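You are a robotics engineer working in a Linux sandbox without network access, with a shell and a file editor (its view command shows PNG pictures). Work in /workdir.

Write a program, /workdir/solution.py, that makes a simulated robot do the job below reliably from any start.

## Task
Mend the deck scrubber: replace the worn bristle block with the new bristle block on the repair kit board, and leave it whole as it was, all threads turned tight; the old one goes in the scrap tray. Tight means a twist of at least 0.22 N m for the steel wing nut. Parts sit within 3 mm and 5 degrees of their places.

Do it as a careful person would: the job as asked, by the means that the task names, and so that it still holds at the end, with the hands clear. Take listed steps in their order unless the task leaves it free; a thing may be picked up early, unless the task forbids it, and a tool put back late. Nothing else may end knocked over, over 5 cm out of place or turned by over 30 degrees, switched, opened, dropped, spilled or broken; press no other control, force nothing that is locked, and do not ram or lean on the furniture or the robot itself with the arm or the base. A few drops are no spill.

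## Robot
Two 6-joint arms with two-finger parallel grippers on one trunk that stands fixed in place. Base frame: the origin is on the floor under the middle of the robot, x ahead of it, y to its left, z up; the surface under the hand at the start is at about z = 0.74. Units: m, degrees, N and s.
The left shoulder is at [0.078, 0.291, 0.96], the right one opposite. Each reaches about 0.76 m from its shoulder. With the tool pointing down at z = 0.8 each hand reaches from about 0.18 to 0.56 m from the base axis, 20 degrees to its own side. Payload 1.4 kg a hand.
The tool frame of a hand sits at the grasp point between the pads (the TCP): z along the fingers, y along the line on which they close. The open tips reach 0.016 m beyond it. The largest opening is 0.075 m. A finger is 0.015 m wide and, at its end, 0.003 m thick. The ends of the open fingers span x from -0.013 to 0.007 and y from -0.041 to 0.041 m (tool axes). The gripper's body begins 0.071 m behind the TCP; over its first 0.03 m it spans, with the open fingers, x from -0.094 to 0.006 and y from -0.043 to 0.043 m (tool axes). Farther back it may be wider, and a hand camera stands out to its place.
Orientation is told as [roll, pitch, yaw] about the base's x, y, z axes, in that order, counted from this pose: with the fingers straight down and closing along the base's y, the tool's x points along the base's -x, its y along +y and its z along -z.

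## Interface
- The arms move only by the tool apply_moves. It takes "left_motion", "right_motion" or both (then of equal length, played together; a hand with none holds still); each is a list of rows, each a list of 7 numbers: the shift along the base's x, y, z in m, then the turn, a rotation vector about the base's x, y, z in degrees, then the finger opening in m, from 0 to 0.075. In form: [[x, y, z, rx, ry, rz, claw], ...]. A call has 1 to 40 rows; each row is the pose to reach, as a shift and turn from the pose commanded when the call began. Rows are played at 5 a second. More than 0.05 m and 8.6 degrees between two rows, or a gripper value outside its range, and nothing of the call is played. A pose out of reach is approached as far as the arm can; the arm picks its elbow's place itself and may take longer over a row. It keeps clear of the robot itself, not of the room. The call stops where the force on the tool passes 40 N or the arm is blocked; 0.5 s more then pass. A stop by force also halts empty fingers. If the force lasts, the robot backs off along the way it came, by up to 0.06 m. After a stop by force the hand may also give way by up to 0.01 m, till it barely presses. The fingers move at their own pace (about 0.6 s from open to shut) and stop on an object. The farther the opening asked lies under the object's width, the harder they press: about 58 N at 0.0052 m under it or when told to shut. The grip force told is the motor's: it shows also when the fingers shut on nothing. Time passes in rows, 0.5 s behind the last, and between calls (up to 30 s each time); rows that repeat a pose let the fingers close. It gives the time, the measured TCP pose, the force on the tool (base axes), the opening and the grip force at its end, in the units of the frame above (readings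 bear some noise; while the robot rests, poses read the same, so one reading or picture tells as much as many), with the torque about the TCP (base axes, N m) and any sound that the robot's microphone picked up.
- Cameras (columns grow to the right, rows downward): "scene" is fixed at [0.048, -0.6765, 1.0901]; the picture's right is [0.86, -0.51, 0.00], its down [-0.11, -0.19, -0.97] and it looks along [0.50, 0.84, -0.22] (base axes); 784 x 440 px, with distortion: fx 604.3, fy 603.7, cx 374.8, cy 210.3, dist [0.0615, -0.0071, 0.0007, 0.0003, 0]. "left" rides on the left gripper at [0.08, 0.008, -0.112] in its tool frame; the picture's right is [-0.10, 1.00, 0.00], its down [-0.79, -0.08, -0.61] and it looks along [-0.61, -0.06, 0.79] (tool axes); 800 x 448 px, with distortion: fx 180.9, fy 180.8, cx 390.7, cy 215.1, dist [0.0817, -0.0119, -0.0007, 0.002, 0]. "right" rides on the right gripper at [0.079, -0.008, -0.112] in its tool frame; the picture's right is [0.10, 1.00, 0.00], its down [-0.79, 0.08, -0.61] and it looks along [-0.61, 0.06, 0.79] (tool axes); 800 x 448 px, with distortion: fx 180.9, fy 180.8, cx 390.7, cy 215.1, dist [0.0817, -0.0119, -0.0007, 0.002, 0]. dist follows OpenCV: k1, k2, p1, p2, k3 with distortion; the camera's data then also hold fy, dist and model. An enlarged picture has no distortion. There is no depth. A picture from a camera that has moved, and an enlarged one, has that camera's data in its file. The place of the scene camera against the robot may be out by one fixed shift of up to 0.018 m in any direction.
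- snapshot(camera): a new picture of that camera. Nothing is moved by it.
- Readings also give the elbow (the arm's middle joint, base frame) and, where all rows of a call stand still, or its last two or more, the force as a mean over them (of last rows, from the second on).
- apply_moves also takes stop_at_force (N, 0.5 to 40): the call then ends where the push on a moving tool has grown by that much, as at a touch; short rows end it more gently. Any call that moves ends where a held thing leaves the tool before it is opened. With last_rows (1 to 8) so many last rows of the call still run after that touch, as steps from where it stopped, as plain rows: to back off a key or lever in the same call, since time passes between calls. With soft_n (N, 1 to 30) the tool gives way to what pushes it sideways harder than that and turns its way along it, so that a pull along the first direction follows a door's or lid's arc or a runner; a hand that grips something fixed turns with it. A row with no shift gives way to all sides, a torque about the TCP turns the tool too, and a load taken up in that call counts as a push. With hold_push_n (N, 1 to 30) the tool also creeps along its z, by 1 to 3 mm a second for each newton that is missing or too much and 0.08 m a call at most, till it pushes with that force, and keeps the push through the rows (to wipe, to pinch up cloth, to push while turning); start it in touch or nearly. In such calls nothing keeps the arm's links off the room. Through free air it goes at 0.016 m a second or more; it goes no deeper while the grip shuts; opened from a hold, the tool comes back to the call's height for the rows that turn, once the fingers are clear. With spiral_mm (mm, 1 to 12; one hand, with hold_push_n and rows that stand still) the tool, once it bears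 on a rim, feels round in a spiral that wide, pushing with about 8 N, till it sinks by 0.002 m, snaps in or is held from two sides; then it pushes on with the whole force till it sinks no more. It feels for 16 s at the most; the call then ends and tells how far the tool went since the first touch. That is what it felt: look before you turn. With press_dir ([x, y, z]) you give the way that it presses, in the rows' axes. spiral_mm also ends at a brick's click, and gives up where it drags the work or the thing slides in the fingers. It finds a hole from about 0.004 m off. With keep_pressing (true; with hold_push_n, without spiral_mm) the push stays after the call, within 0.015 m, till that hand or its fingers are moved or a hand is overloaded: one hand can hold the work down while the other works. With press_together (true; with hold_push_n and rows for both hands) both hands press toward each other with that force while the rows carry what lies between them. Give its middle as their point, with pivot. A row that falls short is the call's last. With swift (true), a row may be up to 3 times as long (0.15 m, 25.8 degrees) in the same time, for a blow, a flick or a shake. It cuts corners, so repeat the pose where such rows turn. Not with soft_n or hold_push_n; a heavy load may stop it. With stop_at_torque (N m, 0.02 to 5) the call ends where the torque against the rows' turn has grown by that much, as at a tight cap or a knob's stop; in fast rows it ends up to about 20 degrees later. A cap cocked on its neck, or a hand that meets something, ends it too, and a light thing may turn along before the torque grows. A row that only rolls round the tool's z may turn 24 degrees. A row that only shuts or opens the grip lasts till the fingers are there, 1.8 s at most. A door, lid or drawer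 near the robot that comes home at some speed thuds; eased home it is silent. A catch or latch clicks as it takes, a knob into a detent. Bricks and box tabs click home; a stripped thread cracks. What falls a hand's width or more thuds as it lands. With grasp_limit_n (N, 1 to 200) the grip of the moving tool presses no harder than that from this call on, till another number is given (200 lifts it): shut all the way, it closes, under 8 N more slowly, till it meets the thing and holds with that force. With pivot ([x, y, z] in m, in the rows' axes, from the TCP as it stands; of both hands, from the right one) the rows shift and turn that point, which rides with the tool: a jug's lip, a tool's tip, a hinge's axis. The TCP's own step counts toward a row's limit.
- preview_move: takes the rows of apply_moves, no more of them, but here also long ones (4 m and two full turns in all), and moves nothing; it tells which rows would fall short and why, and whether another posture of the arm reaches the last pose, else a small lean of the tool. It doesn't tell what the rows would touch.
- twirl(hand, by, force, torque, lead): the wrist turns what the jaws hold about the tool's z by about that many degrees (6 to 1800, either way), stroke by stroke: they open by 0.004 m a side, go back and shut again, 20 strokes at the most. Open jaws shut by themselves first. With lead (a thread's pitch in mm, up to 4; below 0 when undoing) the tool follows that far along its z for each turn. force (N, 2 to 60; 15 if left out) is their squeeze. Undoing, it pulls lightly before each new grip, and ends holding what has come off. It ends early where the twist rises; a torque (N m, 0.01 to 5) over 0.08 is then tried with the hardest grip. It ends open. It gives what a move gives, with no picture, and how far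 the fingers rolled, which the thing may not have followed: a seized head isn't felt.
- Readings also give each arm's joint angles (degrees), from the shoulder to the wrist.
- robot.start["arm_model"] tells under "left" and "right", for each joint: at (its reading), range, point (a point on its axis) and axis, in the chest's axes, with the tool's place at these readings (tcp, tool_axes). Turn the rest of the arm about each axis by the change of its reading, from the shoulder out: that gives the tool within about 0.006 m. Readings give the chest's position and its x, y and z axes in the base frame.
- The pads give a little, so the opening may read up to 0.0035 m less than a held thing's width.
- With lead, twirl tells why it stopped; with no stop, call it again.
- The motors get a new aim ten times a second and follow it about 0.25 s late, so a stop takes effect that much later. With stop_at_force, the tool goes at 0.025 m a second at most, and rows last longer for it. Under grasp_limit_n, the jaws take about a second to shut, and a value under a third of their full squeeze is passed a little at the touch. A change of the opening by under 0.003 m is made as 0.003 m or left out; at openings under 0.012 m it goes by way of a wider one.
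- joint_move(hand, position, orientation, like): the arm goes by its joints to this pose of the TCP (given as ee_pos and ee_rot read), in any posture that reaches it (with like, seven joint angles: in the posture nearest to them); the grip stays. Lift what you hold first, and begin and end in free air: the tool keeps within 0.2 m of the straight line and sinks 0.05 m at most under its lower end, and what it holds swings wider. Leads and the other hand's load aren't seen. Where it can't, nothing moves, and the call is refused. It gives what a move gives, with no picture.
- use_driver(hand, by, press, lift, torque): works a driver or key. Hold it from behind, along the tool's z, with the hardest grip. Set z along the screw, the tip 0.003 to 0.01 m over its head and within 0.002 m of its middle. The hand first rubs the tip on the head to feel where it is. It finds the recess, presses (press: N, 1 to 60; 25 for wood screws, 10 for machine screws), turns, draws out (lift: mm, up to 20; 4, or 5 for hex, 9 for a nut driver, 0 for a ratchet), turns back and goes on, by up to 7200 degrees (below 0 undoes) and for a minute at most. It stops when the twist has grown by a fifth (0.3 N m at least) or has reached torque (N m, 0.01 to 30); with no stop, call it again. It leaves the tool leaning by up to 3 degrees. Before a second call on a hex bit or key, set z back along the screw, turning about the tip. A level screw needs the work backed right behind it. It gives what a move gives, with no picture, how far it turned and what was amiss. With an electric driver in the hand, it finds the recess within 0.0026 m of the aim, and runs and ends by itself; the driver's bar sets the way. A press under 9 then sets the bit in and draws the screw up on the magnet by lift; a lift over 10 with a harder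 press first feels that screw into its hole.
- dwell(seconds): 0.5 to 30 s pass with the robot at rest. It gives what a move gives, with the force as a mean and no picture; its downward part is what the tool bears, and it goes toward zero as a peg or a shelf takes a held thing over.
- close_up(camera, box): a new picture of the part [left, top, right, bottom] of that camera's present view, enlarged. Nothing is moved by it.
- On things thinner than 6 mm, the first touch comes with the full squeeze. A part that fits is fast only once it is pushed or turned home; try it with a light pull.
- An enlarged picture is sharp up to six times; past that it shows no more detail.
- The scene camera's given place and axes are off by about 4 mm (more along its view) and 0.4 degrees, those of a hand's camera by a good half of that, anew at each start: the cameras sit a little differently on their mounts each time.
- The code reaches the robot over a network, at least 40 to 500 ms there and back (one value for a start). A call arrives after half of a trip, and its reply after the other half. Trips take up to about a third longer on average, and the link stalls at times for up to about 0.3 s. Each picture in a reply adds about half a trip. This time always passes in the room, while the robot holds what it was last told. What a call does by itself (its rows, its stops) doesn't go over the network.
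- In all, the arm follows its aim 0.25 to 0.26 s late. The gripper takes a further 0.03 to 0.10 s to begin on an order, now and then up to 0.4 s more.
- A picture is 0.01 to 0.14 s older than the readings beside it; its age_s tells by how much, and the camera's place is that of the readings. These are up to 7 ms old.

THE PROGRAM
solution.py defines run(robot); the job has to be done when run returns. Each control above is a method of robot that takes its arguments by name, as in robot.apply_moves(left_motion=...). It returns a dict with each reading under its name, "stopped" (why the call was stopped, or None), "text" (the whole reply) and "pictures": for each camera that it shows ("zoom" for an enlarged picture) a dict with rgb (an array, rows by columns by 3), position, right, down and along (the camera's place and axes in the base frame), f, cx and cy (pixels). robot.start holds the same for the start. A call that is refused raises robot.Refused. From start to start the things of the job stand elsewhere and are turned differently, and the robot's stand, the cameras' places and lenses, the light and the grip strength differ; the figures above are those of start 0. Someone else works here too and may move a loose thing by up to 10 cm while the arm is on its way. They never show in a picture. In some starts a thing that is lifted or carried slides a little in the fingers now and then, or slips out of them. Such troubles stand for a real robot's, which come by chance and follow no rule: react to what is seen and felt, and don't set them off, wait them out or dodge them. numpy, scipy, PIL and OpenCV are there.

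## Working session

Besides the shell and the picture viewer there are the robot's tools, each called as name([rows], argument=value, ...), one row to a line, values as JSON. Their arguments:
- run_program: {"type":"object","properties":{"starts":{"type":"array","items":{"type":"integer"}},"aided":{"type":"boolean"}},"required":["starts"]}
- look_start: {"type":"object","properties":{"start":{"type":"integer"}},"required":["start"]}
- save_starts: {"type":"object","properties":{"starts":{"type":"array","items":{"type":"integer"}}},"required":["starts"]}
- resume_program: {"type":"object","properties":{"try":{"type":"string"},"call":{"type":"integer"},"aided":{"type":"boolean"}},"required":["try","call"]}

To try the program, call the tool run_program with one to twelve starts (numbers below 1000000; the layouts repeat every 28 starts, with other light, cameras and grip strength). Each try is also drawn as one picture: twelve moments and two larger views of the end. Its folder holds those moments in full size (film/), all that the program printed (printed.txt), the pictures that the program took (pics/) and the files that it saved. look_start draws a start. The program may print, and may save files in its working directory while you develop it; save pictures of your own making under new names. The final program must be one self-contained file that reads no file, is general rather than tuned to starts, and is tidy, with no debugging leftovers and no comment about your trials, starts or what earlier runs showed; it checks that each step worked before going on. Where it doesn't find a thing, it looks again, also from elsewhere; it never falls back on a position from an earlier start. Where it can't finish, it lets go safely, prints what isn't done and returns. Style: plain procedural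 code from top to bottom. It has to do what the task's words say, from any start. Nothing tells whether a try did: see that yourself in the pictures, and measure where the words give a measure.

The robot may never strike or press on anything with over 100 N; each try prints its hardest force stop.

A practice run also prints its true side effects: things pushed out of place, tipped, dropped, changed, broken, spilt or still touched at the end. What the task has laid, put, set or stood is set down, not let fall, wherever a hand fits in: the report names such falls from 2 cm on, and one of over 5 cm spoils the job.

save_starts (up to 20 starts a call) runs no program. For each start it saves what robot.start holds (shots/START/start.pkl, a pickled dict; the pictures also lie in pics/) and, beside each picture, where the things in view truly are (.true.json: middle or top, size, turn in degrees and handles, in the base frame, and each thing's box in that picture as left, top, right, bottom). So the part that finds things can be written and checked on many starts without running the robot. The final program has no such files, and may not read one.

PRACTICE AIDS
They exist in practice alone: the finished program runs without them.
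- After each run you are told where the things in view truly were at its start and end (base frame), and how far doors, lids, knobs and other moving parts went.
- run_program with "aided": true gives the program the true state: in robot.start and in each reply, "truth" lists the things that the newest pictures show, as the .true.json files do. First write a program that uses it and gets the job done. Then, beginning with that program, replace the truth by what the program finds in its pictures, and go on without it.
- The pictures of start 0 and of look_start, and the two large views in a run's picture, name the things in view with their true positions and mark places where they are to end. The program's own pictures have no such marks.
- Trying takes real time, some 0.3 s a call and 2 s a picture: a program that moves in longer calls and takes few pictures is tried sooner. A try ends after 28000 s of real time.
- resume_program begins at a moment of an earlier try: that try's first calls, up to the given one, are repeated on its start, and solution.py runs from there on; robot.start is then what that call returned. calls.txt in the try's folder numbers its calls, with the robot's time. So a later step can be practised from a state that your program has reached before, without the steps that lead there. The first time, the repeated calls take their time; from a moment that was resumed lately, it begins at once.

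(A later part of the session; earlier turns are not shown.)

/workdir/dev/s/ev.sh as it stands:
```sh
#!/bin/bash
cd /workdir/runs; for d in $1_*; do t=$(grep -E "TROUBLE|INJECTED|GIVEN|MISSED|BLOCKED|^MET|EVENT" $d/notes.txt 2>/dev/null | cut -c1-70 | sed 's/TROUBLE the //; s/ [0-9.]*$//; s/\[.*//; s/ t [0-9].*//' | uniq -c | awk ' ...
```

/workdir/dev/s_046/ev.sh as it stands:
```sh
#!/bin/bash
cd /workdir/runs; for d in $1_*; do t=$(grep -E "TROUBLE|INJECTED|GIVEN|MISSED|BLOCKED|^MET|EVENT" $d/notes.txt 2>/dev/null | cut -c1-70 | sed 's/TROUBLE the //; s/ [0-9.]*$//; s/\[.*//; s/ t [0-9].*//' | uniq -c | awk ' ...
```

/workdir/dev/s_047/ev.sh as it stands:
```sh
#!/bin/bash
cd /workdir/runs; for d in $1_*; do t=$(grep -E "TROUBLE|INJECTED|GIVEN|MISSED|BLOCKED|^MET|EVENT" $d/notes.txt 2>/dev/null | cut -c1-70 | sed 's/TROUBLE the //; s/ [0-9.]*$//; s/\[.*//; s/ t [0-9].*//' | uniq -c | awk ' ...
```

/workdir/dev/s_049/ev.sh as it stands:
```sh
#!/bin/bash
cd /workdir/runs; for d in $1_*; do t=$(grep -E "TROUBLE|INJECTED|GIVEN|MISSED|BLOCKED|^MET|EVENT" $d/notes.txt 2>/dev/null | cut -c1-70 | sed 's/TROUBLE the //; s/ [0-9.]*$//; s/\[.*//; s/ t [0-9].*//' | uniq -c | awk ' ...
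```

run_program(starts=[8012,8013,8014,8015,8016,8017,8018,8019,8020,8021,8022,8023])

```text
start 8012: the program ran to its end; ended at 1336 s after 777 calls; force stops 0; side effects: none; picture: runs/050_start8012/film.png
truly, at the start (base frame, m): bristle block middle [0.407, 0.101, 0.787], turned -45.0 degrees; bristle block middle [0.447, 0.062, 0.787], turned -45.0 degrees; bristle block middle [0.594, -0.132, 0.775], turned 170.0 degrees; bristle block middle [0.526, -0.017, 0.787], turned -45.0 degrees; clamp bar middle [0.443, 0.018, 0.772], turned -45.0 degrees; steel wing nut middle [0.443, 0.018, 0.788], turned -45.0 degrees; worn bristle block middle [0.486, 0.022, 0.778], turned -45.0 degrees; scrap top [0.297, 0.205, 0.753], turned -45.0 degrees; scrap tray middle [0.297, 0.205, 0.763], turned -45.0 degrees; scrubber holder middle [0.458, 0.033, 0.769], turned -45.0 degrees; repair kit board middle [0.453, 0.028, 0.747], turned -45.0 degrees
truly, at the end (base frame, m): bristle block middle [0.407, 0.101, 0.787], turned -45.0 degrees; bristle block middle [0.445, 0.061, 0.787], turned -46.0 degrees; bristle block middle [0.486, 0.021, 0.787], turned -45.0 degrees; bristle block middle [0.525, -0.019, 0.787], turned -45.0 degrees; clamp bar middle [0.442, 0.016, 0.772], turned -45.0 degrees; steel wing nut middle [0.442, 0.018, 0.788], turned 45.0 degrees; worn bristle block middle [0.294, 0.199, 0.77], turned -46.0 degrees; scrap top [0.297, 0.205, 0.753], turned -45.0 degrees; scrap tray middle [0.297, 0.205, 0.763], turned -45.0 degrees; scrubber holder middle [0.457, 0.033, 0.769], turned -45.0 degrees; repair kit board middle [0.452, 0.028, 0.747], turned -45.0 degrees
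Taking up the step again, because the new block is not where it was.
The wing nut is tight: it withstands 0.59 N m.

start 8013: the program ran to its end; ended at 1048 s after 701 calls; force stops 0; side effects: none; picture: runs/050_start8013/film.png
truly, at the start (base frame, m): bristle block middle [0.407, 0.102, 0.787], turned -45.0 degrees; bristle block middle [0.447, 0.062, 0.787], turned -45.0 degrees; bristle block middle [0.581, -0.135, 0.775], turned -85.0 degrees; bristle block middle [0.526, -0.017, 0.787], turned -45.0 degrees; clamp bar middle [0.443, 0.018, 0.772], turned -45.0 degrees; steel wing nut middle [0.443, 0.018, 0.788], turned -45.0 degrees; worn bristle block middle [0.486, 0.022, 0.778], turned -45.0 degrees; scrap top [0.297, 0.205, 0.753], turned -45.0 degrees; scrap tray middle [0.297, 0.205, 0.763], turned -45.0 degrees; scrubber holder middle [0.458, 0.034, 0.769], turned -45.0 degrees; repair kit board middle [0.453, 0.028, 0.747], turned -45.0 degrees
truly, at the end (base frame, m): bristle block middle [0.407, 0.102, 0.787], turned -46.0 degrees; bristle block middle [0.446, 0.062, 0.787], turned -46.0 degrees; bristle block middle [0.486, 0.022, 0.787], turned -45.0 degrees; bristle block middle [0.525, -0.018, 0.787], turned -45.0 degrees; clamp bar middle [0.442, 0.017, 0.772], turned -45.0 degrees; steel wing nut middle [0.442, 0.018, 0.788], turned 60.0 degrees; worn bristle block middle [0.295, 0.204, 0.77], turned -45.0 degrees; scrap top [0.297, 0.205, 0.753], turned -45.0 degrees; scrap tray middle [0.297, 0.205, 0.763], turned -45.0 degrees; scrubber holder middle [0.457, 0.033, 0.769], turned -45.0 degrees; repair kit board middle [0.452, 0.028, 0.747], turned -45.0 degrees
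The wing nut is tight: it withstands 0.61 N m.

start 8014: the program ran to its end; ended at 1167 s after 785 calls; force stops 0; side effects: none; picture: runs/050_start8014/film.png
truly, at the start (base frame, m): bristle block middle [0.51, 0.134, 0.787], turned -90.0 degrees; bristle block middle [0.51, 0.078, 0.787], turned -90.0 degrees; bristle block middle [0.569, -0.179, 0.775], turned 136.0 degrees; bristle block middle [0.51, -0.034, 0.787], turned -90.0 degrees; clamp bar middle [0.476, 0.05, 0.772], turned -90.0 degrees; steel wing nut middle [0.476, 0.05, 0.788], turned -90.0 degrees; worn bristle block middle [0.51, 0.022, 0.778], turned -90.0 degrees; scrap top [0.505, 0.285, 0.753], turned -90.0 degrees; blue work t-shirt middle [0.457, -0.553, 0.784], its own corners (two of the hem, then the upper outer ends) [[0.466, -0.647, 0.743], [0.439, -0.543, 0.742], [0.586, -0.634, 0.752], [0.398, -0.622, 0.741]], the middle of its top edge [0.49, -0.443, 0.745], 12% lying open; scrap tray middle [0.505, 0.285, 0.763], turned -90.0 degrees; scrubber holder middle [0.497, 0.05, 0.769], turned -90.0 degrees; repair kit board middle [0.49, 0.05, 0.747], turned -90.0 degrees
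truly, at the end (base frame, m): bristle block middle [0.51, 0.135, 0.787], turned -90.0 degrees; bristle block middle [0.509, 0.079, 0.787], turned -91.0 degrees; bristle block middle [0.509, 0.022, 0.787], turned -90.0 degrees; bristle block middle [0.508, -0.033, 0.787], turned -90.0 degrees; clamp bar middle [0.475, 0.05, 0.772], turned -90.0 degrees; steel wing nut middle [0.475, 0.051, 0.788], turned 5.0 degrees; worn bristle block middle [0.493, 0.29, 0.77], turned -90.0 degrees; scrap top [0.505, 0.285, 0.753], turned -90.0 degrees; scrap tray middle [0.505, 0.285, 0.763], turned -90.0 degrees; blue work t-shirt middle [0.457, -0.553, 0.784], its own corners (two of the hem, then the upper outer ends) [[0.466, -0.647, 0.743], [0.439, -0.543, 0.742], [0.586, -0.634, 0.752], [0.398, -0.622, 0.741]], the middle of its top edge [0.49, -0.443, 0.745], 12% lying open; scrubber holder middle [0.497, 0.051, 0.769], turned -91.0 degrees; repair kit board middle [0.489, 0.05, 0.747], turned -90.0 degrees
Taking up the step again, because the left hand has lost sight of the holder.
The wing nut is tight: it withstands 0.62 N m.

start 8015: the program ran to its end; ended at 1212 s after 761 calls; force stops 0; side effects: none; picture: runs/050_start8015/film.png
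truly, at the start (base frame, m): bristle block middle [0.51, 0.134, 0.787], turned -90.0 degrees; bristle block middle [0.51, 0.078, 0.787], turned -90.0 degrees; bristle block middle [0.554, -0.145, 0.775], turned 52.0 degrees; bristle block middle [0.51, -0.034, 0.787], turned -90.0 degrees; clamp bar middle [0.476, 0.05, 0.772], turned -90.0 degrees; steel wing nut middle [0.476, 0.05, 0.788], turned -90.0 degrees; worn bristle block middle [0.51, 0.022, 0.778], turned -90.0 degrees; scrap top [0.505, 0.285, 0.753], turned -90.0 degrees; scrap tray middle [0.505, 0.285, 0.763], turned -90.0 degrees; scrubber holder middle [0.497, 0.05, 0.769], turned -90.0 degrees; blue work t-shirt middle [0.457, -0.553, 0.784], its own corners (two of the hem, then the upper outer ends) [[0.466, -0.647, 0.743], [0.439, -0.543, 0.742], [0.586, -0.634, 0.752], [0.398, -0.622, 0.741]], the middle of its top edge [0.49, -0.443, 0.745], 12% lying open; repair kit board middle [0.49, 0.05, 0.747], turned -90.0 degrees
truly, at the end (base frame, m): bristle block middle [0.51, 0.134, 0.787], turned -91.0 degrees; bristle block middle [0.509, 0.078, 0.787], turned -91.0 degrees; bristle block middle [0.509, 0.021, 0.787], turned -90.0 degrees; bristle block middle [0.509, -0.034, 0.787], turned -91.0 degrees; clamp bar middle [0.475, 0.049, 0.772], turned -90.0 degrees; steel wing nut middle [0.476, 0.05, 0.788], turned 7.0 degrees; worn bristle block middle [0.509, 0.282, 0.77], turned -87.0 degrees; scrap top [0.505, 0.285, 0.753], turned -90.0 degrees; scrap tray middle [0.505, 0.285, 0.763], turned -90.0 degrees; blue work t-shirt middle [0.457, -0.553, 0.784], its own corners (two of the hem, then the upper outer ends) [[0.466, -0.647, 0.743], [0.439, -0.543, 0.742], [0.586, -0.634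, 0.752], [0.398, -0.622, 0.741]], the middle of its top edge [0.49, -0.443, 0.745], 12% lying open; scrubber holder middle [0.497, 0.05, 0.769], turned -91.0 degrees; repair kit board middle [0.49, 0.05, 0.747], turned -90.0 degrees
The wing nut is tight: it withstands 0.66 N m.

start 8016: the program ran to its end; ended at 1067 s after 685 calls; force stops 0; side effects: none; picture: runs/050_start8016/film.png
truly, at the start (base frame, m): bristle block middle [0.51, 0.134, 0.787], turned -90.0 degrees; bristle block middle [0.51, 0.078, 0.787], turned -90.0 degrees; bristle block middle [0.551, -0.14, 0.775], turned -78.0 degrees; bristle block middle [0.51, -0.034, 0.787], turned -90.0 degrees; clamp bar middle [0.476, 0.05, 0.772], turned -90.0 degrees; steel wing nut middle [0.476, 0.05, 0.788], turned -90.0 degrees; worn bristle block middle [0.51, 0.022, 0.778], turned -90.0 degrees; scrap top [0.505, 0.285, 0.753], turned -90.0 degrees; scrubber holder middle [0.497, 0.05, 0.769], turned -90.0 degrees; repair kit board middle [0.49, 0.05, 0.747], turned -90.0 degrees; scrap tray middle [0.505, 0.285, 0.763], turned -90.0 degrees
truly, at the end (base frame, m): bristle block middle [0.51, 0.135, 0.787], turned -90.0 degrees; bristle block middle [0.51, 0.079, 0.787], turned -91.0 degrees; bristle block middle [0.509, 0.022, 0.787], turned -90.0 degrees; bristle block middle [0.509, -0.033, 0.787], turned -91.0 degrees; clamp bar middle [0.475, 0.05, 0.772], turned -90.0 degrees; steel wing nut middle [0.476, 0.051, 0.788], turned 9.0 degrees; worn bristle block middle [0.512, 0.281, 0.77], turned -90.0 degrees; scrap top [0.505, 0.285, 0.753], turned -90.0 degrees; scrap tray middle [0.505, 0.285, 0.763], turned -90.0 degrees; blue work t-shirt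 middle [0.457, -0.553, 0.784], its own corners (two of the hem, then the upper outer ends) [[0.466, -0.647, 0.743], [0.439, -0.543, 0.742], [0.586, -0.634, 0.752], [0.398, -0.622, 0.741]], the middle of its top edge [0.49, -0.443, 0.745], 12% lying open; scrubber holder middle [0.497, 0.051, 0.769], turned -91.0 degrees; repair kit board middle [0.49, 0.05, 0.747], turned -90.0 degrees
The wing nut is tight: it withstands 0.57 N m.

start 8017: the program ran to its end; ended at 1293 s after 765 calls; force stops 0; side effects: none; picture: runs/050_start8017/film.png
truly, at the start (base frame, m): bristle block middle [0.407, 0.102, 0.787], turned -45.0 degrees; bristle block middle [0.447, 0.062, 0.787], turned -45.0 degrees; bristle block middle [0.571, -0.132, 0.775], turned -157.0 degrees; bristle block middle [0.526, -0.017, 0.787], turned -45.0 degrees; clamp bar middle [0.443, 0.018, 0.772], turned -45.0 degrees; steel wing nut middle [0.443, 0.018, 0.788], turned -45.0 degrees; worn bristle block middle [0.486, 0.022, 0.778], turned -45.0 degrees; scrap top [0.297, 0.205, 0.753], turned -45.0 degrees; scrap tray middle [0.297, 0.205, 0.763], turned -45.0 degrees; scrubber holder middle [0.458, 0.034, 0.769], turned -45.0 degrees; repair kit board middle [0.453, 0.028, 0.747], turned -45.0 degrees
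truly, at the end (base frame, m): bristle block middle [0.408, 0.102, 0.787], turned -46.0 degrees; bristle block middle [0.446, 0.063, 0.787], turned -46.0 degrees; bristle block middle [0.487, 0.022, 0.787], turned -46.0 degrees; bristle block middle [0.525, -0.017, 0.787], turned -45.0 degrees; clamp bar middle [0.443, 0.018, 0.772], turned -46.0 degrees; steel wing nut middle [0.442, 0.019, 0.788], turned 54.0 degrees; worn bristle block middle [0.295, 0.199, 0.77], turned -45.0 degrees; scrap top [0.297, 0.205, 0.753], turned -45.0 degrees; scrap tray middle [0.297, 0.205, 0.763], turned -45.0 degrees; scrubber holder middle [0.458, 0.034, 0.769], turned -46.0 degrees; repair kit board middle [0.452, 0.028, 0.747], turned -45.0 degrees
The wing nut is tight: it withstands 0.58 N m.

start 8018: the program ran to its end; ended at 1102 s after 766 calls; force stops 0; side effects: none; picture: runs/050_start8018/film.png
truly, at the start (base frame, m): bristle block middle [0.51, 0.134, 0.787], turned -90.0 degrees; bristle block middle [0.51, 0.078, 0.787], turned -90.0 degrees; bristle block middle [0.567, -0.22, 0.775], turned 95.0 degrees; bristle block middle [0.51, -0.034, 0.787], turned -90.0 degrees; clamp bar middle [0.476, 0.05, 0.772], turned -90.0 degrees; steel wing nut middle [0.476, 0.05, 0.788], turned -90.0 degrees; worn bristle block middle [0.51, 0.022, 0.778], turned -90.0 degrees; scrap top [0.505, 0.285, 0.753], turned -90.0 degrees; repair kit board middle [0.49, 0.05, 0.747], turned -90.0 degrees; scrubber holder middle [0.497, 0.05, 0.769], turned -90.0 degrees; scrap tray middle [0.505, 0.285, 0.763], turned -90.0 degrees
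truly, at the end (base frame, m): bristle block middle [0.51, 0.134, 0.787], turned -91.0 degrees; bristle block middle [0.509, 0.079, 0.787], turned -91.0 degrees; bristle block middle [0.509, 0.022, 0.787], turned -90.0 degrees; bristle block middle [0.509, -0.033, 0.787], turned -91.0 degrees; clamp bar middle [0.475, 0.05, 0.772], turned -90.0 degrees; steel wing nut middle [0.476, 0.051, 0.788], turned 8.0 degrees; worn bristle block middle [0.502, 0.281, 0.77], turned -87.0 degrees; scrap top [0.505, 0.285, 0.753], turned -90.0 degrees; scrap tray middle [0.505, 0.285, 0.763], turned -90.0 degrees; blue work t-shirt middle [0.457, -0.553, 0.784], its own corners (two of the hem, then the upper outer ends) [[0.466, -0.647, 0.743], [0.439, -0.543, 0.742], [0.586, -0.634, 0.752], [0.398, -0.622, 0.741]], the middle of its top edge [0.49, -0.443, 0.745], 12% lying open; scrubber holder middle [0.497, 0.05, 0.769], turned -91.0 degrees; repair kit board middle [0.49, 0.05, 0.747], turned -90.0 degrees
The wing nut is tight: it withstands 0.57 N m.

start 8019: the program ran to its end; ended at 1189 s after 802 calls; force stops 0; side effects: none; picture: runs/050_start8019/film.png
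truly, at the start (base frame, m): bristle block middle [0.407, 0.102, 0.787], turned -45.0 degrees; bristle block middle [0.447, 0.062, 0.787], turned -45.0 degrees; bristle block middle [0.643, -0.168, 0.775], turned -67.0 degrees; bristle block middle [0.526, -0.017, 0.787], turned -45.0 degrees; clamp bar middle [0.443, 0.018, 0.772], turned -45.0 degrees; steel wing nut middle [0.443, 0.018, 0.788], turned -45.0 degrees; worn bristle block middle [0.486, 0.022, 0.778], turned -45.0 degrees; scrap top [0.297, 0.205, 0.753], turned -45.0 degrees; scrap tray middle [0.297, 0.205, 0.763], turned -45.0 degrees; scrubber holder middle [0.458, 0.034, 0.769], turned -45.0 degrees; repair kit board middle [0.453, 0.028, 0.747], turned -45.0 degrees
truly, at the end (base frame, m): bristle block middle [0.407, 0.103, 0.787], turned -45.0 degrees; bristle block middle [0.446, 0.063, 0.787], turned -46.0 degrees; bristle block middle [0.486, 0.023, 0.787], turned -45.0 degrees; bristle block middle [0.525, -0.016, 0.787], turned -45.0 degrees; clamp bar middle [0.442, 0.018, 0.772], turned -45.0 degrees; steel wing nut middle [0.442, 0.019, 0.788], turned 38.0 degrees; worn bristle block middle [0.296, 0.201, 0.77], turned -45.0 degrees; scrap top [0.297, 0.205, 0.753], turned -45.0 degrees; scrap tray middle [0.297, 0.205, 0.763], turned -45.0 degrees; scrubber holder middle [0.458, 0.035, 0.769], turned -45.0 degrees; repair kit board middle [0.453, 0.028, 0.747], turned -45.0 degrees
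Taking up the step again, because the new block jams in the slot.
The wing nut is tight: it withstands 0.67 N m.

start 8020: the program ran to its end; ended at 1112 s after 734 calls; force stops 0; side effects: none; picture: runs/050_start8020/film.png
truly, at the start (base frame, m): bristle block middle [0.51, 0.134, 0.787], turned -90.0 degrees; bristle block middle [0.51, 0.078, 0.787], turned -90.0 degrees; bristle block middle [0.518, -0.201, 0.775], turned 115.0 degrees; bristle block middle [0.51, -0.034, 0.787], turned -90.0 degrees; clamp bar middle [0.476, 0.05, 0.772], turned -90.0 degrees; steel wing nut middle [0.476, 0.05, 0.788], turned -90.0 degrees; worn bristle block middle [0.51, 0.022, 0.778], turned -90.0 degrees; scrap top [0.505, 0.285, 0.753], turned -90.0 degrees; scrap tray middle [0.505, 0.285, 0.763], turned -90.0 degrees; scrubber holder middle [0.497, 0.05, 0.769], turned -90.0 degrees; repair kit board middle [0.49, 0.05, 0.747], turned -90.0 degrees
truly, at the end (base frame, m): bristle block middle [0.511, 0.134, 0.787], turned -91.0 degrees; bristle block middle [0.51, 0.079, 0.787], turned -91.0 degrees; bristle block middle [0.51, 0.021, 0.787], turned -90.0 degrees; bristle block middle [0.509, -0.034, 0.787], turned -91.0 degrees; clamp bar middle [0.477, 0.049, 0.772], turned -91.0 degrees; steel wing nut middle [0.476, 0.05, 0.788], turned 9.0 degrees; worn bristle block middle [0.51, 0.284, 0.77], turned -87.0 degrees; scrap top [0.506, 0.285, 0.753], turned -90.0 degrees; scrap tray middle [0.506, 0.285, 0.763], turned -90.0 degrees; blue work t-shirt middle [0.457, -0.553, 0.784], its own corners (two of the hem, then the upper outer ends) [[0.466, -0.647, 0.743], [0.439, -0.543, 0.742], [0.586, -0.634, 0.752], [0.398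, -0.622, 0.741]], the middle of its top edge [0.49, -0.443, 0.745], 12% lying open; scrubber holder middle [0.498, 0.05, 0.769], turned -91.0 degrees; repair kit board middle [0.49, 0.05, 0.747], turned -90.0 degrees
The wing nut is tight: it withstands 0.53 N m.

start 8021: the program ran to its end; ended at 1092 s after 740 calls; force stops 0; side effects: none; picture: runs/050_start8021/film.png
truly, at the start (base frame, m): bristle block middle [0.51, 0.134, 0.787], turned -90.0 degrees; bristle block middle [0.51, 0.078, 0.787], turned -90.0 degrees; bristle block middle [0.586, -0.182, 0.775], turned 124.0 degrees; bristle block middle [0.51, -0.034, 0.787], turned -90.0 degrees; clamp bar middle [0.476, 0.05, 0.772], turned -90.0 degrees; steel wing nut middle [0.476, 0.05, 0.788], turned -90.0 degrees; worn bristle block middle [0.51, 0.022, 0.778], turned -90.0 degrees; scrap top [0.505, 0.285, 0.753], turned -90.0 degrees; scrubber holder middle [0.497, 0.05, 0.769], turned -90.0 degrees; repair kit board middle [0.49, 0.05, 0.747], turned -90.0 degrees; scrap tray middle [0.505, 0.285, 0.763], turned -90.0 degrees
truly, at the end (base frame, m): bristle block middle [0.51, 0.133, 0.787], turned -90.0 degrees; bristle block middle [0.51, 0.078, 0.787], turned -91.0 degrees; bristle block middle [0.51, 0.021, 0.787], turned -90.0 degrees; bristle block middle [0.509, -0.034, 0.787], turned -90.0 degrees; clamp bar middle [0.475, 0.049, 0.772], turned -91.0 degrees; steel wing nut middle [0.476, 0.05, 0.788], turned 4.0 degrees; worn bristle block middle [0.513, 0.279, 0.77], turned -90.0 degrees; scrap top [0.505, 0.285, 0.753], turned -90.0 degrees; scrap tray middle [0.505, 0.285, 0.763], turned -90.0 degrees; blue work t-shirt middle [0.457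, -0.553, 0.784], its own corners (two of the hem, then the upper outer ends) [[0.466, -0.647, 0.743], [0.439, -0.543, 0.742], [0.586, -0.634, 0.752], [0.398, -0.622, 0.741]], the middle of its top edge [0.49, -0.443, 0.745], 12% lying open; scrubber holder middle [0.498, 0.05, 0.769], turned -90.0 degrees; repair kit board middle [0.49, 0.05, 0.747], turned -90.0 degrees
The wing nut is tight: it withstands 0.69 N m.

start 8022: the program ran to its end; ended at 1043 s after 734 calls; force stops 0; side effects: none; picture: runs/050_start8022/film.png
truly, at the start (base frame, m): bristle block middle [0.51, 0.134, 0.787], turned -90.0 degrees; bristle block middle [0.51, 0.078, 0.787], turned -90.0 degrees; bristle block middle [0.559, -0.199, 0.775], turned 172.0 degrees; bristle block middle [0.51, -0.034, 0.787], turned -90.0 degrees; clamp bar middle [0.476, 0.05, 0.772], turned -90.0 degrees; steel wing nut middle [0.476, 0.05, 0.788], turned -90.0 degrees; worn bristle block middle [0.51, 0.022, 0.778], turned -90.0 degrees; scrap top [0.505, 0.285, 0.753], turned -90.0 degrees; blue work t-shirt middle [0.457, -0.553, 0.784], its own corners (two of the hem, then the upper outer ends) [[0.466, -0.647, 0.743], [0.439, -0.543, 0.742], [0.586, -0.634, 0.752], [0.398, -0.622, 0.741]], the middle of its top edge [0.49, -0.443, 0.745], 12% lying open; scrubber holder middle [0.497, 0.05, 0.769], turned -90.0 degrees; repair kit board middle [0.49, 0.05, 0.747], turned -90.0 degrees; scrap tray middle [0.505, 0.285, 0.763], turned -90.0 degrees
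truly, at the end (base frame, m): bristle block middle [0.51, 0.135, 0.787], turned -90.0 degrees; bristle block middle [0.509, 0.079, 0.787], turned -91.0 degrees; bristle block middle [0.509, 0.022, 0.787], turned -90.0 degrees; bristle block middle [0.509, -0.033, 0.787], turned -91.0 degrees; clamp bar middle [0.475, 0.05, 0.772], turned -90.0 degrees; steel wing nut middle [0.476, 0.051, 0.788], turned 6.0 degrees; worn bristle block middle [0.514, 0.283, 0.77], turned -90.0 degrees; scrap top [0.505, 0.285, 0.753], turned -90.0 degrees; scrap tray middle [0.505, 0.285, 0.763], turned -90.0 degrees; blue work t-shirt middle [0.457, -0.553, 0.784], its own corners (two of the hem, then the upper outer ends) [[0.466, -0.647, 0.743], [0.439, -0.543, 0.742], [0.586, -0.634, 0.752], [0.398, -0.622, 0.741]], the middle of its top edge [0.49, -0.443, 0.745], 12% lying open; scrubber holder middle [0.497, 0.051, 0.769], turned -91.0 degrees; repair kit board middle [0.49, 0.05, 0.747], turned -90.0 degrees
The wing nut is tight: it withstands 0.64 N m.

start 8023: the program ran to its end; ended at 1420 s after 790 calls; force stops 0; side effects: none; picture: runs/050_start8023/film.png
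truly, at the start (base frame, m): bristle block middle [0.51, 0.134, 0.787], turned -90.0 degrees; bristle block middle [0.51, 0.078, 0.787], turned -90.0 degrees; bristle block middle [0.589, -0.181, 0.775], turned 32.0 degrees; bristle block middle [0.51, -0.034, 0.787], turned -90.0 degrees; clamp bar middle [0.476, 0.05, 0.772], turned -90.0 degrees; steel wing nut middle [0.476, 0.05, 0.788], turned -90.0 degrees; worn bristle block middle [0.51, 0.022, 0.778], turned -90.0 degrees; scrap top [0.505, 0.285, 0.753], turned -90.0 degrees; scrap tray middle [0.505, 0.285, 0.763], turned -90.0 degrees; scrubber holder middle [0.497, 0.05, 0.769], turned -90.0 degrees; repair kit board middle [0.49, 0.05, 0.747], turned -90.0 degrees
truly, at the end (base frame, m): bristle block middle [0.51, 0.135, 0.787], turned -90.0 degrees; bristle block middle [0.509, 0.079, 0.787], turned -91.0 degrees; bristle block middle [0.509, 0.022, 0.787], turned -91.0 degrees; bristle block middle [0.509, -0.033, 0.787], turned -91.0 degrees; clamp bar middle [0.475, 0.05, 0.772], turned -90.0 degrees; steel wing nut middle [0.476, 0.051, 0.788], turned 6.0 degrees; worn bristle block middle [0.502, 0.281, 0.77], turned -87.0 degrees; scrap top [0.505, 0.285, 0.753], turned -90.0 degrees; scrap tray middle [0.505, 0.285, 0.763], turned -90.0 degrees; blue work t-shirt middle [0.457, -0.553, 0.784], its own corners (two of the hem, then the upper outer ends) [[0.466, -0.647, 0.743], [0.439, -0.543, 0.742], [0.586, -0.634, 0.752], [0.398, -0.622, 0.741]], the middle of its top edge [0.49, -0.443, 0.745], 12% lying open; scrubber holder middle [0.497, 0.051, 0.769], turned -91.0 degrees; repair kit board middle [0.49, 0.05, 0.747], turned -90.0 degrees
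Taking up the step again, because the new block is not where it was.
Taking up the step again, because the wing nut has slid in the fingers.
The wing nut is tight: it withstands 0.63 N m.
```

```bash
cd /workdir/dev/s; ./ev.sh 050 300; cd ../../runs; grep -B14 -A8 "TROUBLE" 050_start8014/notes.txt | grep -v "^      #" | cut -c1-200; grep -B12 -A3 "TROUBLE" 050_start8019/notes.txt | grep -v "^      #" | cut -c1-200;  grep -h TIGHT 049*/notes.txt 050*/notes.txt | awk '{printf "%s ", $3}'
```

```text
050_start8012: 1 new block is not where it was;
050_start8013: 1 MISSED;
050_start8014: 1 left hand has lost sight of the holder;
050_start8015: 
050_start8016: 
050_start8017: 
050_start8018: 
050_start8019: 1 new block jams in the slot;
050_start8020: 
050_start8021: 
050_start8022: 
050_start8023: 1 new block is not where it was;1 wing nut has slid in the fingers;
lowered [-2.6, 0.3, 0.2, 4.4, 9.8] t 488.2 tip [-77.75   0.64   2.06] yaw -90.4 lag [ 0.97 -1.34 -4.46] F [-3.91  2.99  9.8 ] w 21.8 56.2  
   set down clamp bar [-78.28  -0.62  -1.85  -0.33  -0.08  -0.23]
see clamp bar [-78.12  -0.5   -1.67  -0.9    0.46  -0.31] 0.83
CHECKPOINT take_bar_off call 296 t 492.2
===== scrap_worn_block 492.2
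look left [-2.77 -4.85 20.65  2.55  0.55  1.56] [0.31 0.4  0.41 0.39 0.31 0.38 0.26 0.4  0.3  0.35 0.31] 510
tray [ 24. 240.   0.   0.   0.   0.] 1.0
look left [ -8.77  -0.17 -13.3   -0.98  -3.95  -1.27] [0.15 0.14 0.31 0.1  0.14 0.17 0.32 0.15 0.11 0.15 0.25] 1037
look left [ -9.63   1.89 -13.54  -1.18  -5.47  -1.35] [0.12 0.16 0.32 0.09 0.13 0.15 0.25 0.12 0.1  0.14 0.26] 1059
TROUBLE the left hand has lost sight of the holder 509.6
CHECKPOINT trouble305 call 305 t 509.6
holder left [480.68  65.69 749.  ] -2.0 0.71
look left [-8.39 10.84  3.9  -1.79 -0.56 -3.11] [0.61 0.58 0.34] 635
look left [-1.29  0.24 20.3   1.43  1.97  1.23] [0.3  0.41 0.42 0.43 0.36 0.43 0.25 0.26 0.35 0.32 0.35] 436
tray [ 26. 242.   0.   0.   0.   0.] 1.0
   held new block [-0.08  0.04  0.11  0.03 -0.06  0.04] all [-2.85 -0.11  4.93 -0.35 -1.42 -0.01] w 32.0 at [-44.24 -29.01  22.18] 0.67
look right [ 0.79  0.37 -0.52 -0.   -0.48  0.09] [0.52 0.51 0.22] 658
see new block [-29.9  -28.09  16.82  -0.    -0.05  -0.09] 0.69
   held new block [-0.2   0.03 -0.12  0.04  0.35  0.05] all [-3.04 -0.08  4.8  -0.32 -1.06  0.04] w 32.0 at [-29.9  -28.09  16.82] 0.69
slide -20 t 589.6 tip [ -7.07 -29.45  22.88] yaw -0.34 lag [ 0.48  1.14 -1.47] F [-5.16  0.68  0.1 ] w 32.6 17.6  
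slide -10 t 590.9 tip [  2.66 -28.4   22.24] yaw -0.25 lag [ 0.77  0.14 -0.83] F [-6.42  1.54  2.3 ] w 32.6 18.2  
slide 0 t 592.2 tip [ 13.38 -28.09  22.42] yaw -0.25 lag [ 0.06 -0.14 -0.99] F [-6.08  0.61  1.4 ] w 32.6 17.9  
slide 15 t 593.6 tip [ 24.49 -27.93  22.35] yaw -0.16 lag [ 3.79 -0.29 -1.13] F [-8.13  0.28  2.4 ] w 32.6 17.8  
slide 30 t 595.1 tip [ 27.42 -26.63  20.77] yaw -0.66 lag [15.28 -1.62 -0.16] F [-13.43   1.1    9.9 ] w 32.6 17.9  
TROUBLE the new block jams in the slot 596.1
CHECKPOINT trouble391 call 391 t 596.1
slide 14 t 597.0 tip [ 26.81 -28.34  22.73] yaw -0.56 lag [0.52 0.02 0.07] F [ 4.52 -1.03  1.4 ] w 32.6 17.8  
slide -6 t 598.8 tip [  6.8  -28.71  22.6 ] yaw -0.86 lag [0.25 0.44 1.67] F [ 5.86 -0.54 -2.3 ] w 32.6 18.1  
0.27 -0.04 2.52 2.8 -5.82 -0.35 -0.73 3.47 -1.42 0.85 -3.91 -1.35 -9.97 5.3 -4.15 -1.51 -0.83 -0.73 -2.09 -14.71 -1.28 -4.83 -4.82 -5.49 
```

```bash
cd /workdir/dev/s; cat f3_blocks.py | grep -v DBG
```

```text
# ---------------------------------------------------------------- the bristle blocks

LEANS = (20, 25, 30, 35, 40, 45)
BLOCK_WIDTH, BLOCK_LENGTH, BLOCK_SPREAD, HELD_SPREAD = 32.2, 58.6, (5, 5, 6, 1, 1, 8), (4, 3, 4, 3, 5, 3)
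MOUTH_X, CLEAR_X, WORN_HEIGHT, NEW_HEIGHT, STAND = -31, -54, 45, 27, place(-38, -205)


def block_grip(yaw, lean):
    return tool((9, 0, 15.5), yaw, lean)


def in_slot(job, x, z=0):
    return place(x, job.slot, PLATE_TOP + z)


def entered(job, block):
    """Whether a block lies in the slot or at its mouth."""
    x, y, z = block.pose[:3, 3]
    return x > MOUTH_X - 6 and abs(y - job.slot) < 8 and z < PLATE_TOP + 9 and abs(heading(block.pose)) < 15


def slot_ease(job, hand, lean):
    places = (SEATED_X + 10, 0), (SEATED_X, 24), (SEATED_X - 15, 48), (CLEAR_X, 35)
    return ease(hand, *[in_slot(job, x, z) @ block_grip(0, lean) for x, z in places])


def easiest(options):
    """The first of the options at which the arm is at ease, or else the best of them."""
    option = max(options, key=lambda option: min(options[option], 46))
    if options[option] < 25:
        raise Trouble('a block is out of reach')
    return option


def take_block_in_slot(job, hand, block):
    grip, hand.claw = block_grip(0, easiest({lean: slot_ease(job, hand, lean) for lean in LEANS})), 41
    for back, height in [(15, 48)] + [(0, 24)] * 3:
        fly(hand, place(-back, 0, height) @ block.pose @ grip)
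        view = look(hand)
        if not block.fixed:
            block.pose = see(hand, view, block, around(block.pose, 3), (6, 2, 1, 1, 1, 3))[0]
        if not back and grasp(hand, block.pose @ grip, BLOCK_WIDTH, 18):
            take(hand, block, grip, WORK_VIEW, HELD_SPREAD)
            hand.held = inverse(true_pose(hand)) @ block.pose
            return
    raise Trouble('the fingers do not get hold of the %s' % block.name)


def slide(job, hand, x, z):
    """Slide the held block along its slot, and ease off if it jams."""
    before = hand.goal
    stopped = move(hand, holding(hand, in_slot(job, x, z)), step=4)
    if stopped or abs(shortfall(hand)[0]) > 13:
        move(hand, before)
        raise Trouble('the %s jams in the slot' % hand.load.name)


def draw_out(job, hand):
    """Draw the held block out of the slot and clear of the holder."""
    block = hand.load
    for x, z in ((14, 0.5), (-6, 2), (MOUTH_X, 4)):
        if x < block.pose[0, 3]:
            slide(job, hand, x, z)
            correct(hand, 0.4)
    jaws(hand, 0)
    for _ in range(4):
        look(hand)
        see_load(hand)
        if block.pose[0, 3] < -24:
            return move(hand, holding(hand, in_slot(job, CLEAR_X, 12)))
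        correct(hand, 0.4)
        slide(job, hand, MOUTH_X, 2)
    raise Trouble('the %s does not slide out' % block.name)


def claw_for(yaw):
    return 72 if yaw % 180 else 48


def comfort(job, hand, block, T, yaw, lean):
    """The arm's ease at a grip on a block at T; 0 if the open hand or its camera would come too near to anything."""
    goal = T @ block_grip(yaw, lean)
    fingers = corners(finger_shape(claw_for(yaw)))
    body = [(x, y, z) for x in (-94, -40, 6) for y in (-43, 0, 43) for z in (-71, -100)]
    camera = [(x, y, z) for x in (40, 70, 98) for y in (-28, 0, 28) for z in (-95, -130)]
    points = carry(goal, np.vstack([fingers, body, camera]))
    gaps = [(carry(inverse(other.pose), points) @ body.planes[:, :3].T + body.planes[:, 3]).max(1).min()
            for other in known_parts(job, block) for body in other.shape]
    return ease(hand, goal, raised(goal, 52)) if min(*gaps, points[:, 2].min() - TABLE_TOP) > 3 else 0


def block_grips(job, hand, block):
    return {(yaw, lean): comfort(job, hand, block, block.pose, yaw, lean)
            for lean in LEANS for yaw in (0, 180, 90, -90)}


def find_block(job, hand, block):
    if block.lost:
        find(hand, block, by_colour, 0.42, *[in_slot(job, x) for x in range(MOUTH_X, 38, 6)])


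def see_block(hand, block):
    """Look from close by whether a block still lies where it was."""
    view = picture(hand, WORK_VIEW)
    T, merit = nearby(hand, view, block, block.pose)
    T, score = see(hand, view, block, around(T, 2.5), BLOCK_SPREAD, (8, 5, 3, 2))
    if merit < 0.2 or score < 0.35 or np.linalg.norm(difference(block.pose, T)) > 20:
        raise lose(block, 'is not where it was')
    block.pose = T


def pick_block(job, hand, block, plan, put_away):
    """Take a block that lies free, by the grip that `plan` chooses."""
    yaw, lean = plan(job)
    grip, hand.claw = block_grip(yaw, lean), claw_for(yaw)
    for _ in range(3):
        fly(hand, within_reach(hand, raised(block.pose @ grip, 80)))
        see_block(hand, block)
        travel(hand, raised(block.pose @ grip, 52))
        see_block(hand, block)
        correct(hand, 0.8)
        move(hand, raised(block.pose @ grip, 28), step=8)
        if grasp(hand, block.pose @ grip, BLOCK_LENGTH if yaw % 180 else BLOCK_WIDTH):
            take(hand, block, grip, WORK_VIEW, HELD_SPREAD, put_away)
            return see_load(hand)
    raise Trouble('the fingers do not get hold of the %s' % block.name)


def see_tray(job, view, T):
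    """Where near T the tray shows in a view, and the merit of that."""
    tray = job.parts['scrap tray']
    for reach, step, turns in ((150, 10, range(-90, 90, 15)), (12, 2, range(-12, 13, 3))):
        T, merit = search(view, TRAY, T, screens(job.left, view, tray), reach, step, turns)
    return place(*T[:3, 3], wrap(heading(T), 180)), merit


def find_tray(job):
    tray = job.parts['scrap tray']
    for view, there in views_of(job.left, tray):
        T, merit = see_tray(job, view, place(*there[:3, 3]))
        if merit > 0.5:
            tray.pose, tray.lost = T, False
            return
    raise Trouble('the scrap tray is nowhere to be seen')


def in_tray(job, block):
    flange = carry(inverse(job.parts['scrap tray'].pose) @ block.pose, block.shape[0].points)
    return (np.abs(flange) < (78, 63, 20)).all()


def lay_in_tray(job):
    hand, worn, tray = job.left, job.left.load, job.parts['scrap tray']
    along_hand = place(yaw=-hand_angle(hand.grip))
    lift(hand, WORN_HEIGHT)
    if worn.pose[1, 3] < 150:
        haul(hand, place(CLEAR_X, 165, WORN_HEIGHT) @ along_hand)
        T, merit = see_tray(job, picture(hand, WIDE_VIEW), tray.pose)
        if merit > 0.5 and np.linalg.norm(T[:2, 3] - tray.pose[:2, 3]) > 35:
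            tray.pose = T
    spot = raised(tray.pose, TRAY_FLOOR) @ along_hand
    haul(hand, level(spot, WORN_HEIGHT - 3))
    set_down(hand, spot, min(75, hand.width + 14))


def scrap_worn_block(job):
    hand, worn = job.left, job.parts['worn block']
    find_tray(job)
    find_block(job, hand, worn)
    if entered(job, worn):
        take_block_in_slot(job, hand, worn)
        draw_out(job, hand)
        hand.put_away = lay_in_tray
        lay_in_tray(job)
    elif not in_tray(job, worn):
        pick_block(job, hand, worn, lambda job: easiest(block_grips(job, hand, worn)), lay_in_tray)
        lay_in_tray(job)
    find_tray(job)
    if not in_tray(job, worn):
        raise Trouble('the worn block is not in the tray')


def plan_new_block(job):
    """A grip on the new block that serves for the slot, or else one to stand it, better turned, beside the holder."""
    hand, block = job.right, job.parts['new block']
    grips = block_grips(job, hand, block)
    direct = {(0, lean): min(grips[0, lean], slot_ease(job, hand, lean)) for lean in LEANS}
    for bend in (34, 26):
        job.stand, job.regrip = STAND, max(direct.values()) < bend
        if not job.regrip:
            return easiest(direct)
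        for turn in sorted(range(-150, 151, 15), key=abs):
            job.stand = STAND @ place(yaw=turn)
            for grip in grips:
                if grips[grip] > bend and comfort(job, hand, block, job.stand, *grip) > bend:
                    return grip
    raise Trouble('the new block is out of reach')


def stand_new_block(job):
    """Stand the new block on the board beside the holder."""
    hand, block = job.right, job.parts['new block']
    if entered(job, block):
        draw_out(job, hand)
    if block.pose[1, 3] > -150 and block.pose[0, 3] < -35:
        haul(hand, place(CLEAR_X, -180, NEW_HEIGHT))
    haul(hand, level(job.stand, NEW_HEIGHT))
    set_down(hand, job.stand, min(75, hand.width + 14))


def bring_to_slot(job):
    hand, block = job.right, job.parts['new block']
    for y, box in ((min(block.pose[1, 3], -185), None), (-150, WIDE_VIEW), (job.slot, WORK_VIEW)):
        haul(hand, place(CLEAR_X, y, NEW_HEIGHT))
        check_grip(hand)
        if box:
            look(hand, box)
    for x, z in ((CLEAR_X + 10, 8), (MOUTH_X, 5)):
        settle(hand, holding(hand, in_slot(job, x, z)), 0.8)
        look(hand)
        see_load(hand)
        check_grip(hand)
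    move(hand, holding(hand, in_slot(job, MOUTH_X, -1)), step=2)
    jaws(hand, 0, 15)


def push_home(job):
    hand, block = job.right, job.parts['new block']
    for x in (-20, -10, 0, 15, 30):
        if x > block.pose[0, 3]:
            slide(job, hand, x, -1)
    move(hand, holding(hand, in_slot(job, SEATED_X + 10, -1)), step=4)
    look(hand)
    see_load(hand)
    hand.goal = true_pose(hand)
    release(hand, 41, 24)
    move(hand, place(-15, 0, 24) @ hand.goal)
    T, score = see(hand, look(hand), block, around(block.pose, 2), (4, 1, 1, 1, 1, 1))
    x, y, z = T[:3, 3] - in_slot(job, SEATED_X)[:3, 3]
    if score < 0.35 or x < -1.5 or abs(y) > 3 or z > 4:
        raise Trouble('the new block is not home')
    block.pose, block.fixed, block.lost = in_slot(job, SEATED_X), True, False


def fit_new_block(job):
    hand, block = job.right, job.parts['new block']
    find_block(job, hand, block)
    if entered(job, block):
        take_block_in_slot(job, hand, block)
        return push_home(job)
    for _ in range(4):
        pick_block(job, hand, block, plan_new_block, stand_new_block)
        lift(hand, max(NEW_HEIGHT, block.pose[2, 3] + 8))
        if not job.regrip:
            bring_to_slot(job)
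            return push_home(job)
        stand_new_block(job)
    raise Trouble('the new block cannot be turned to face the slot')
```

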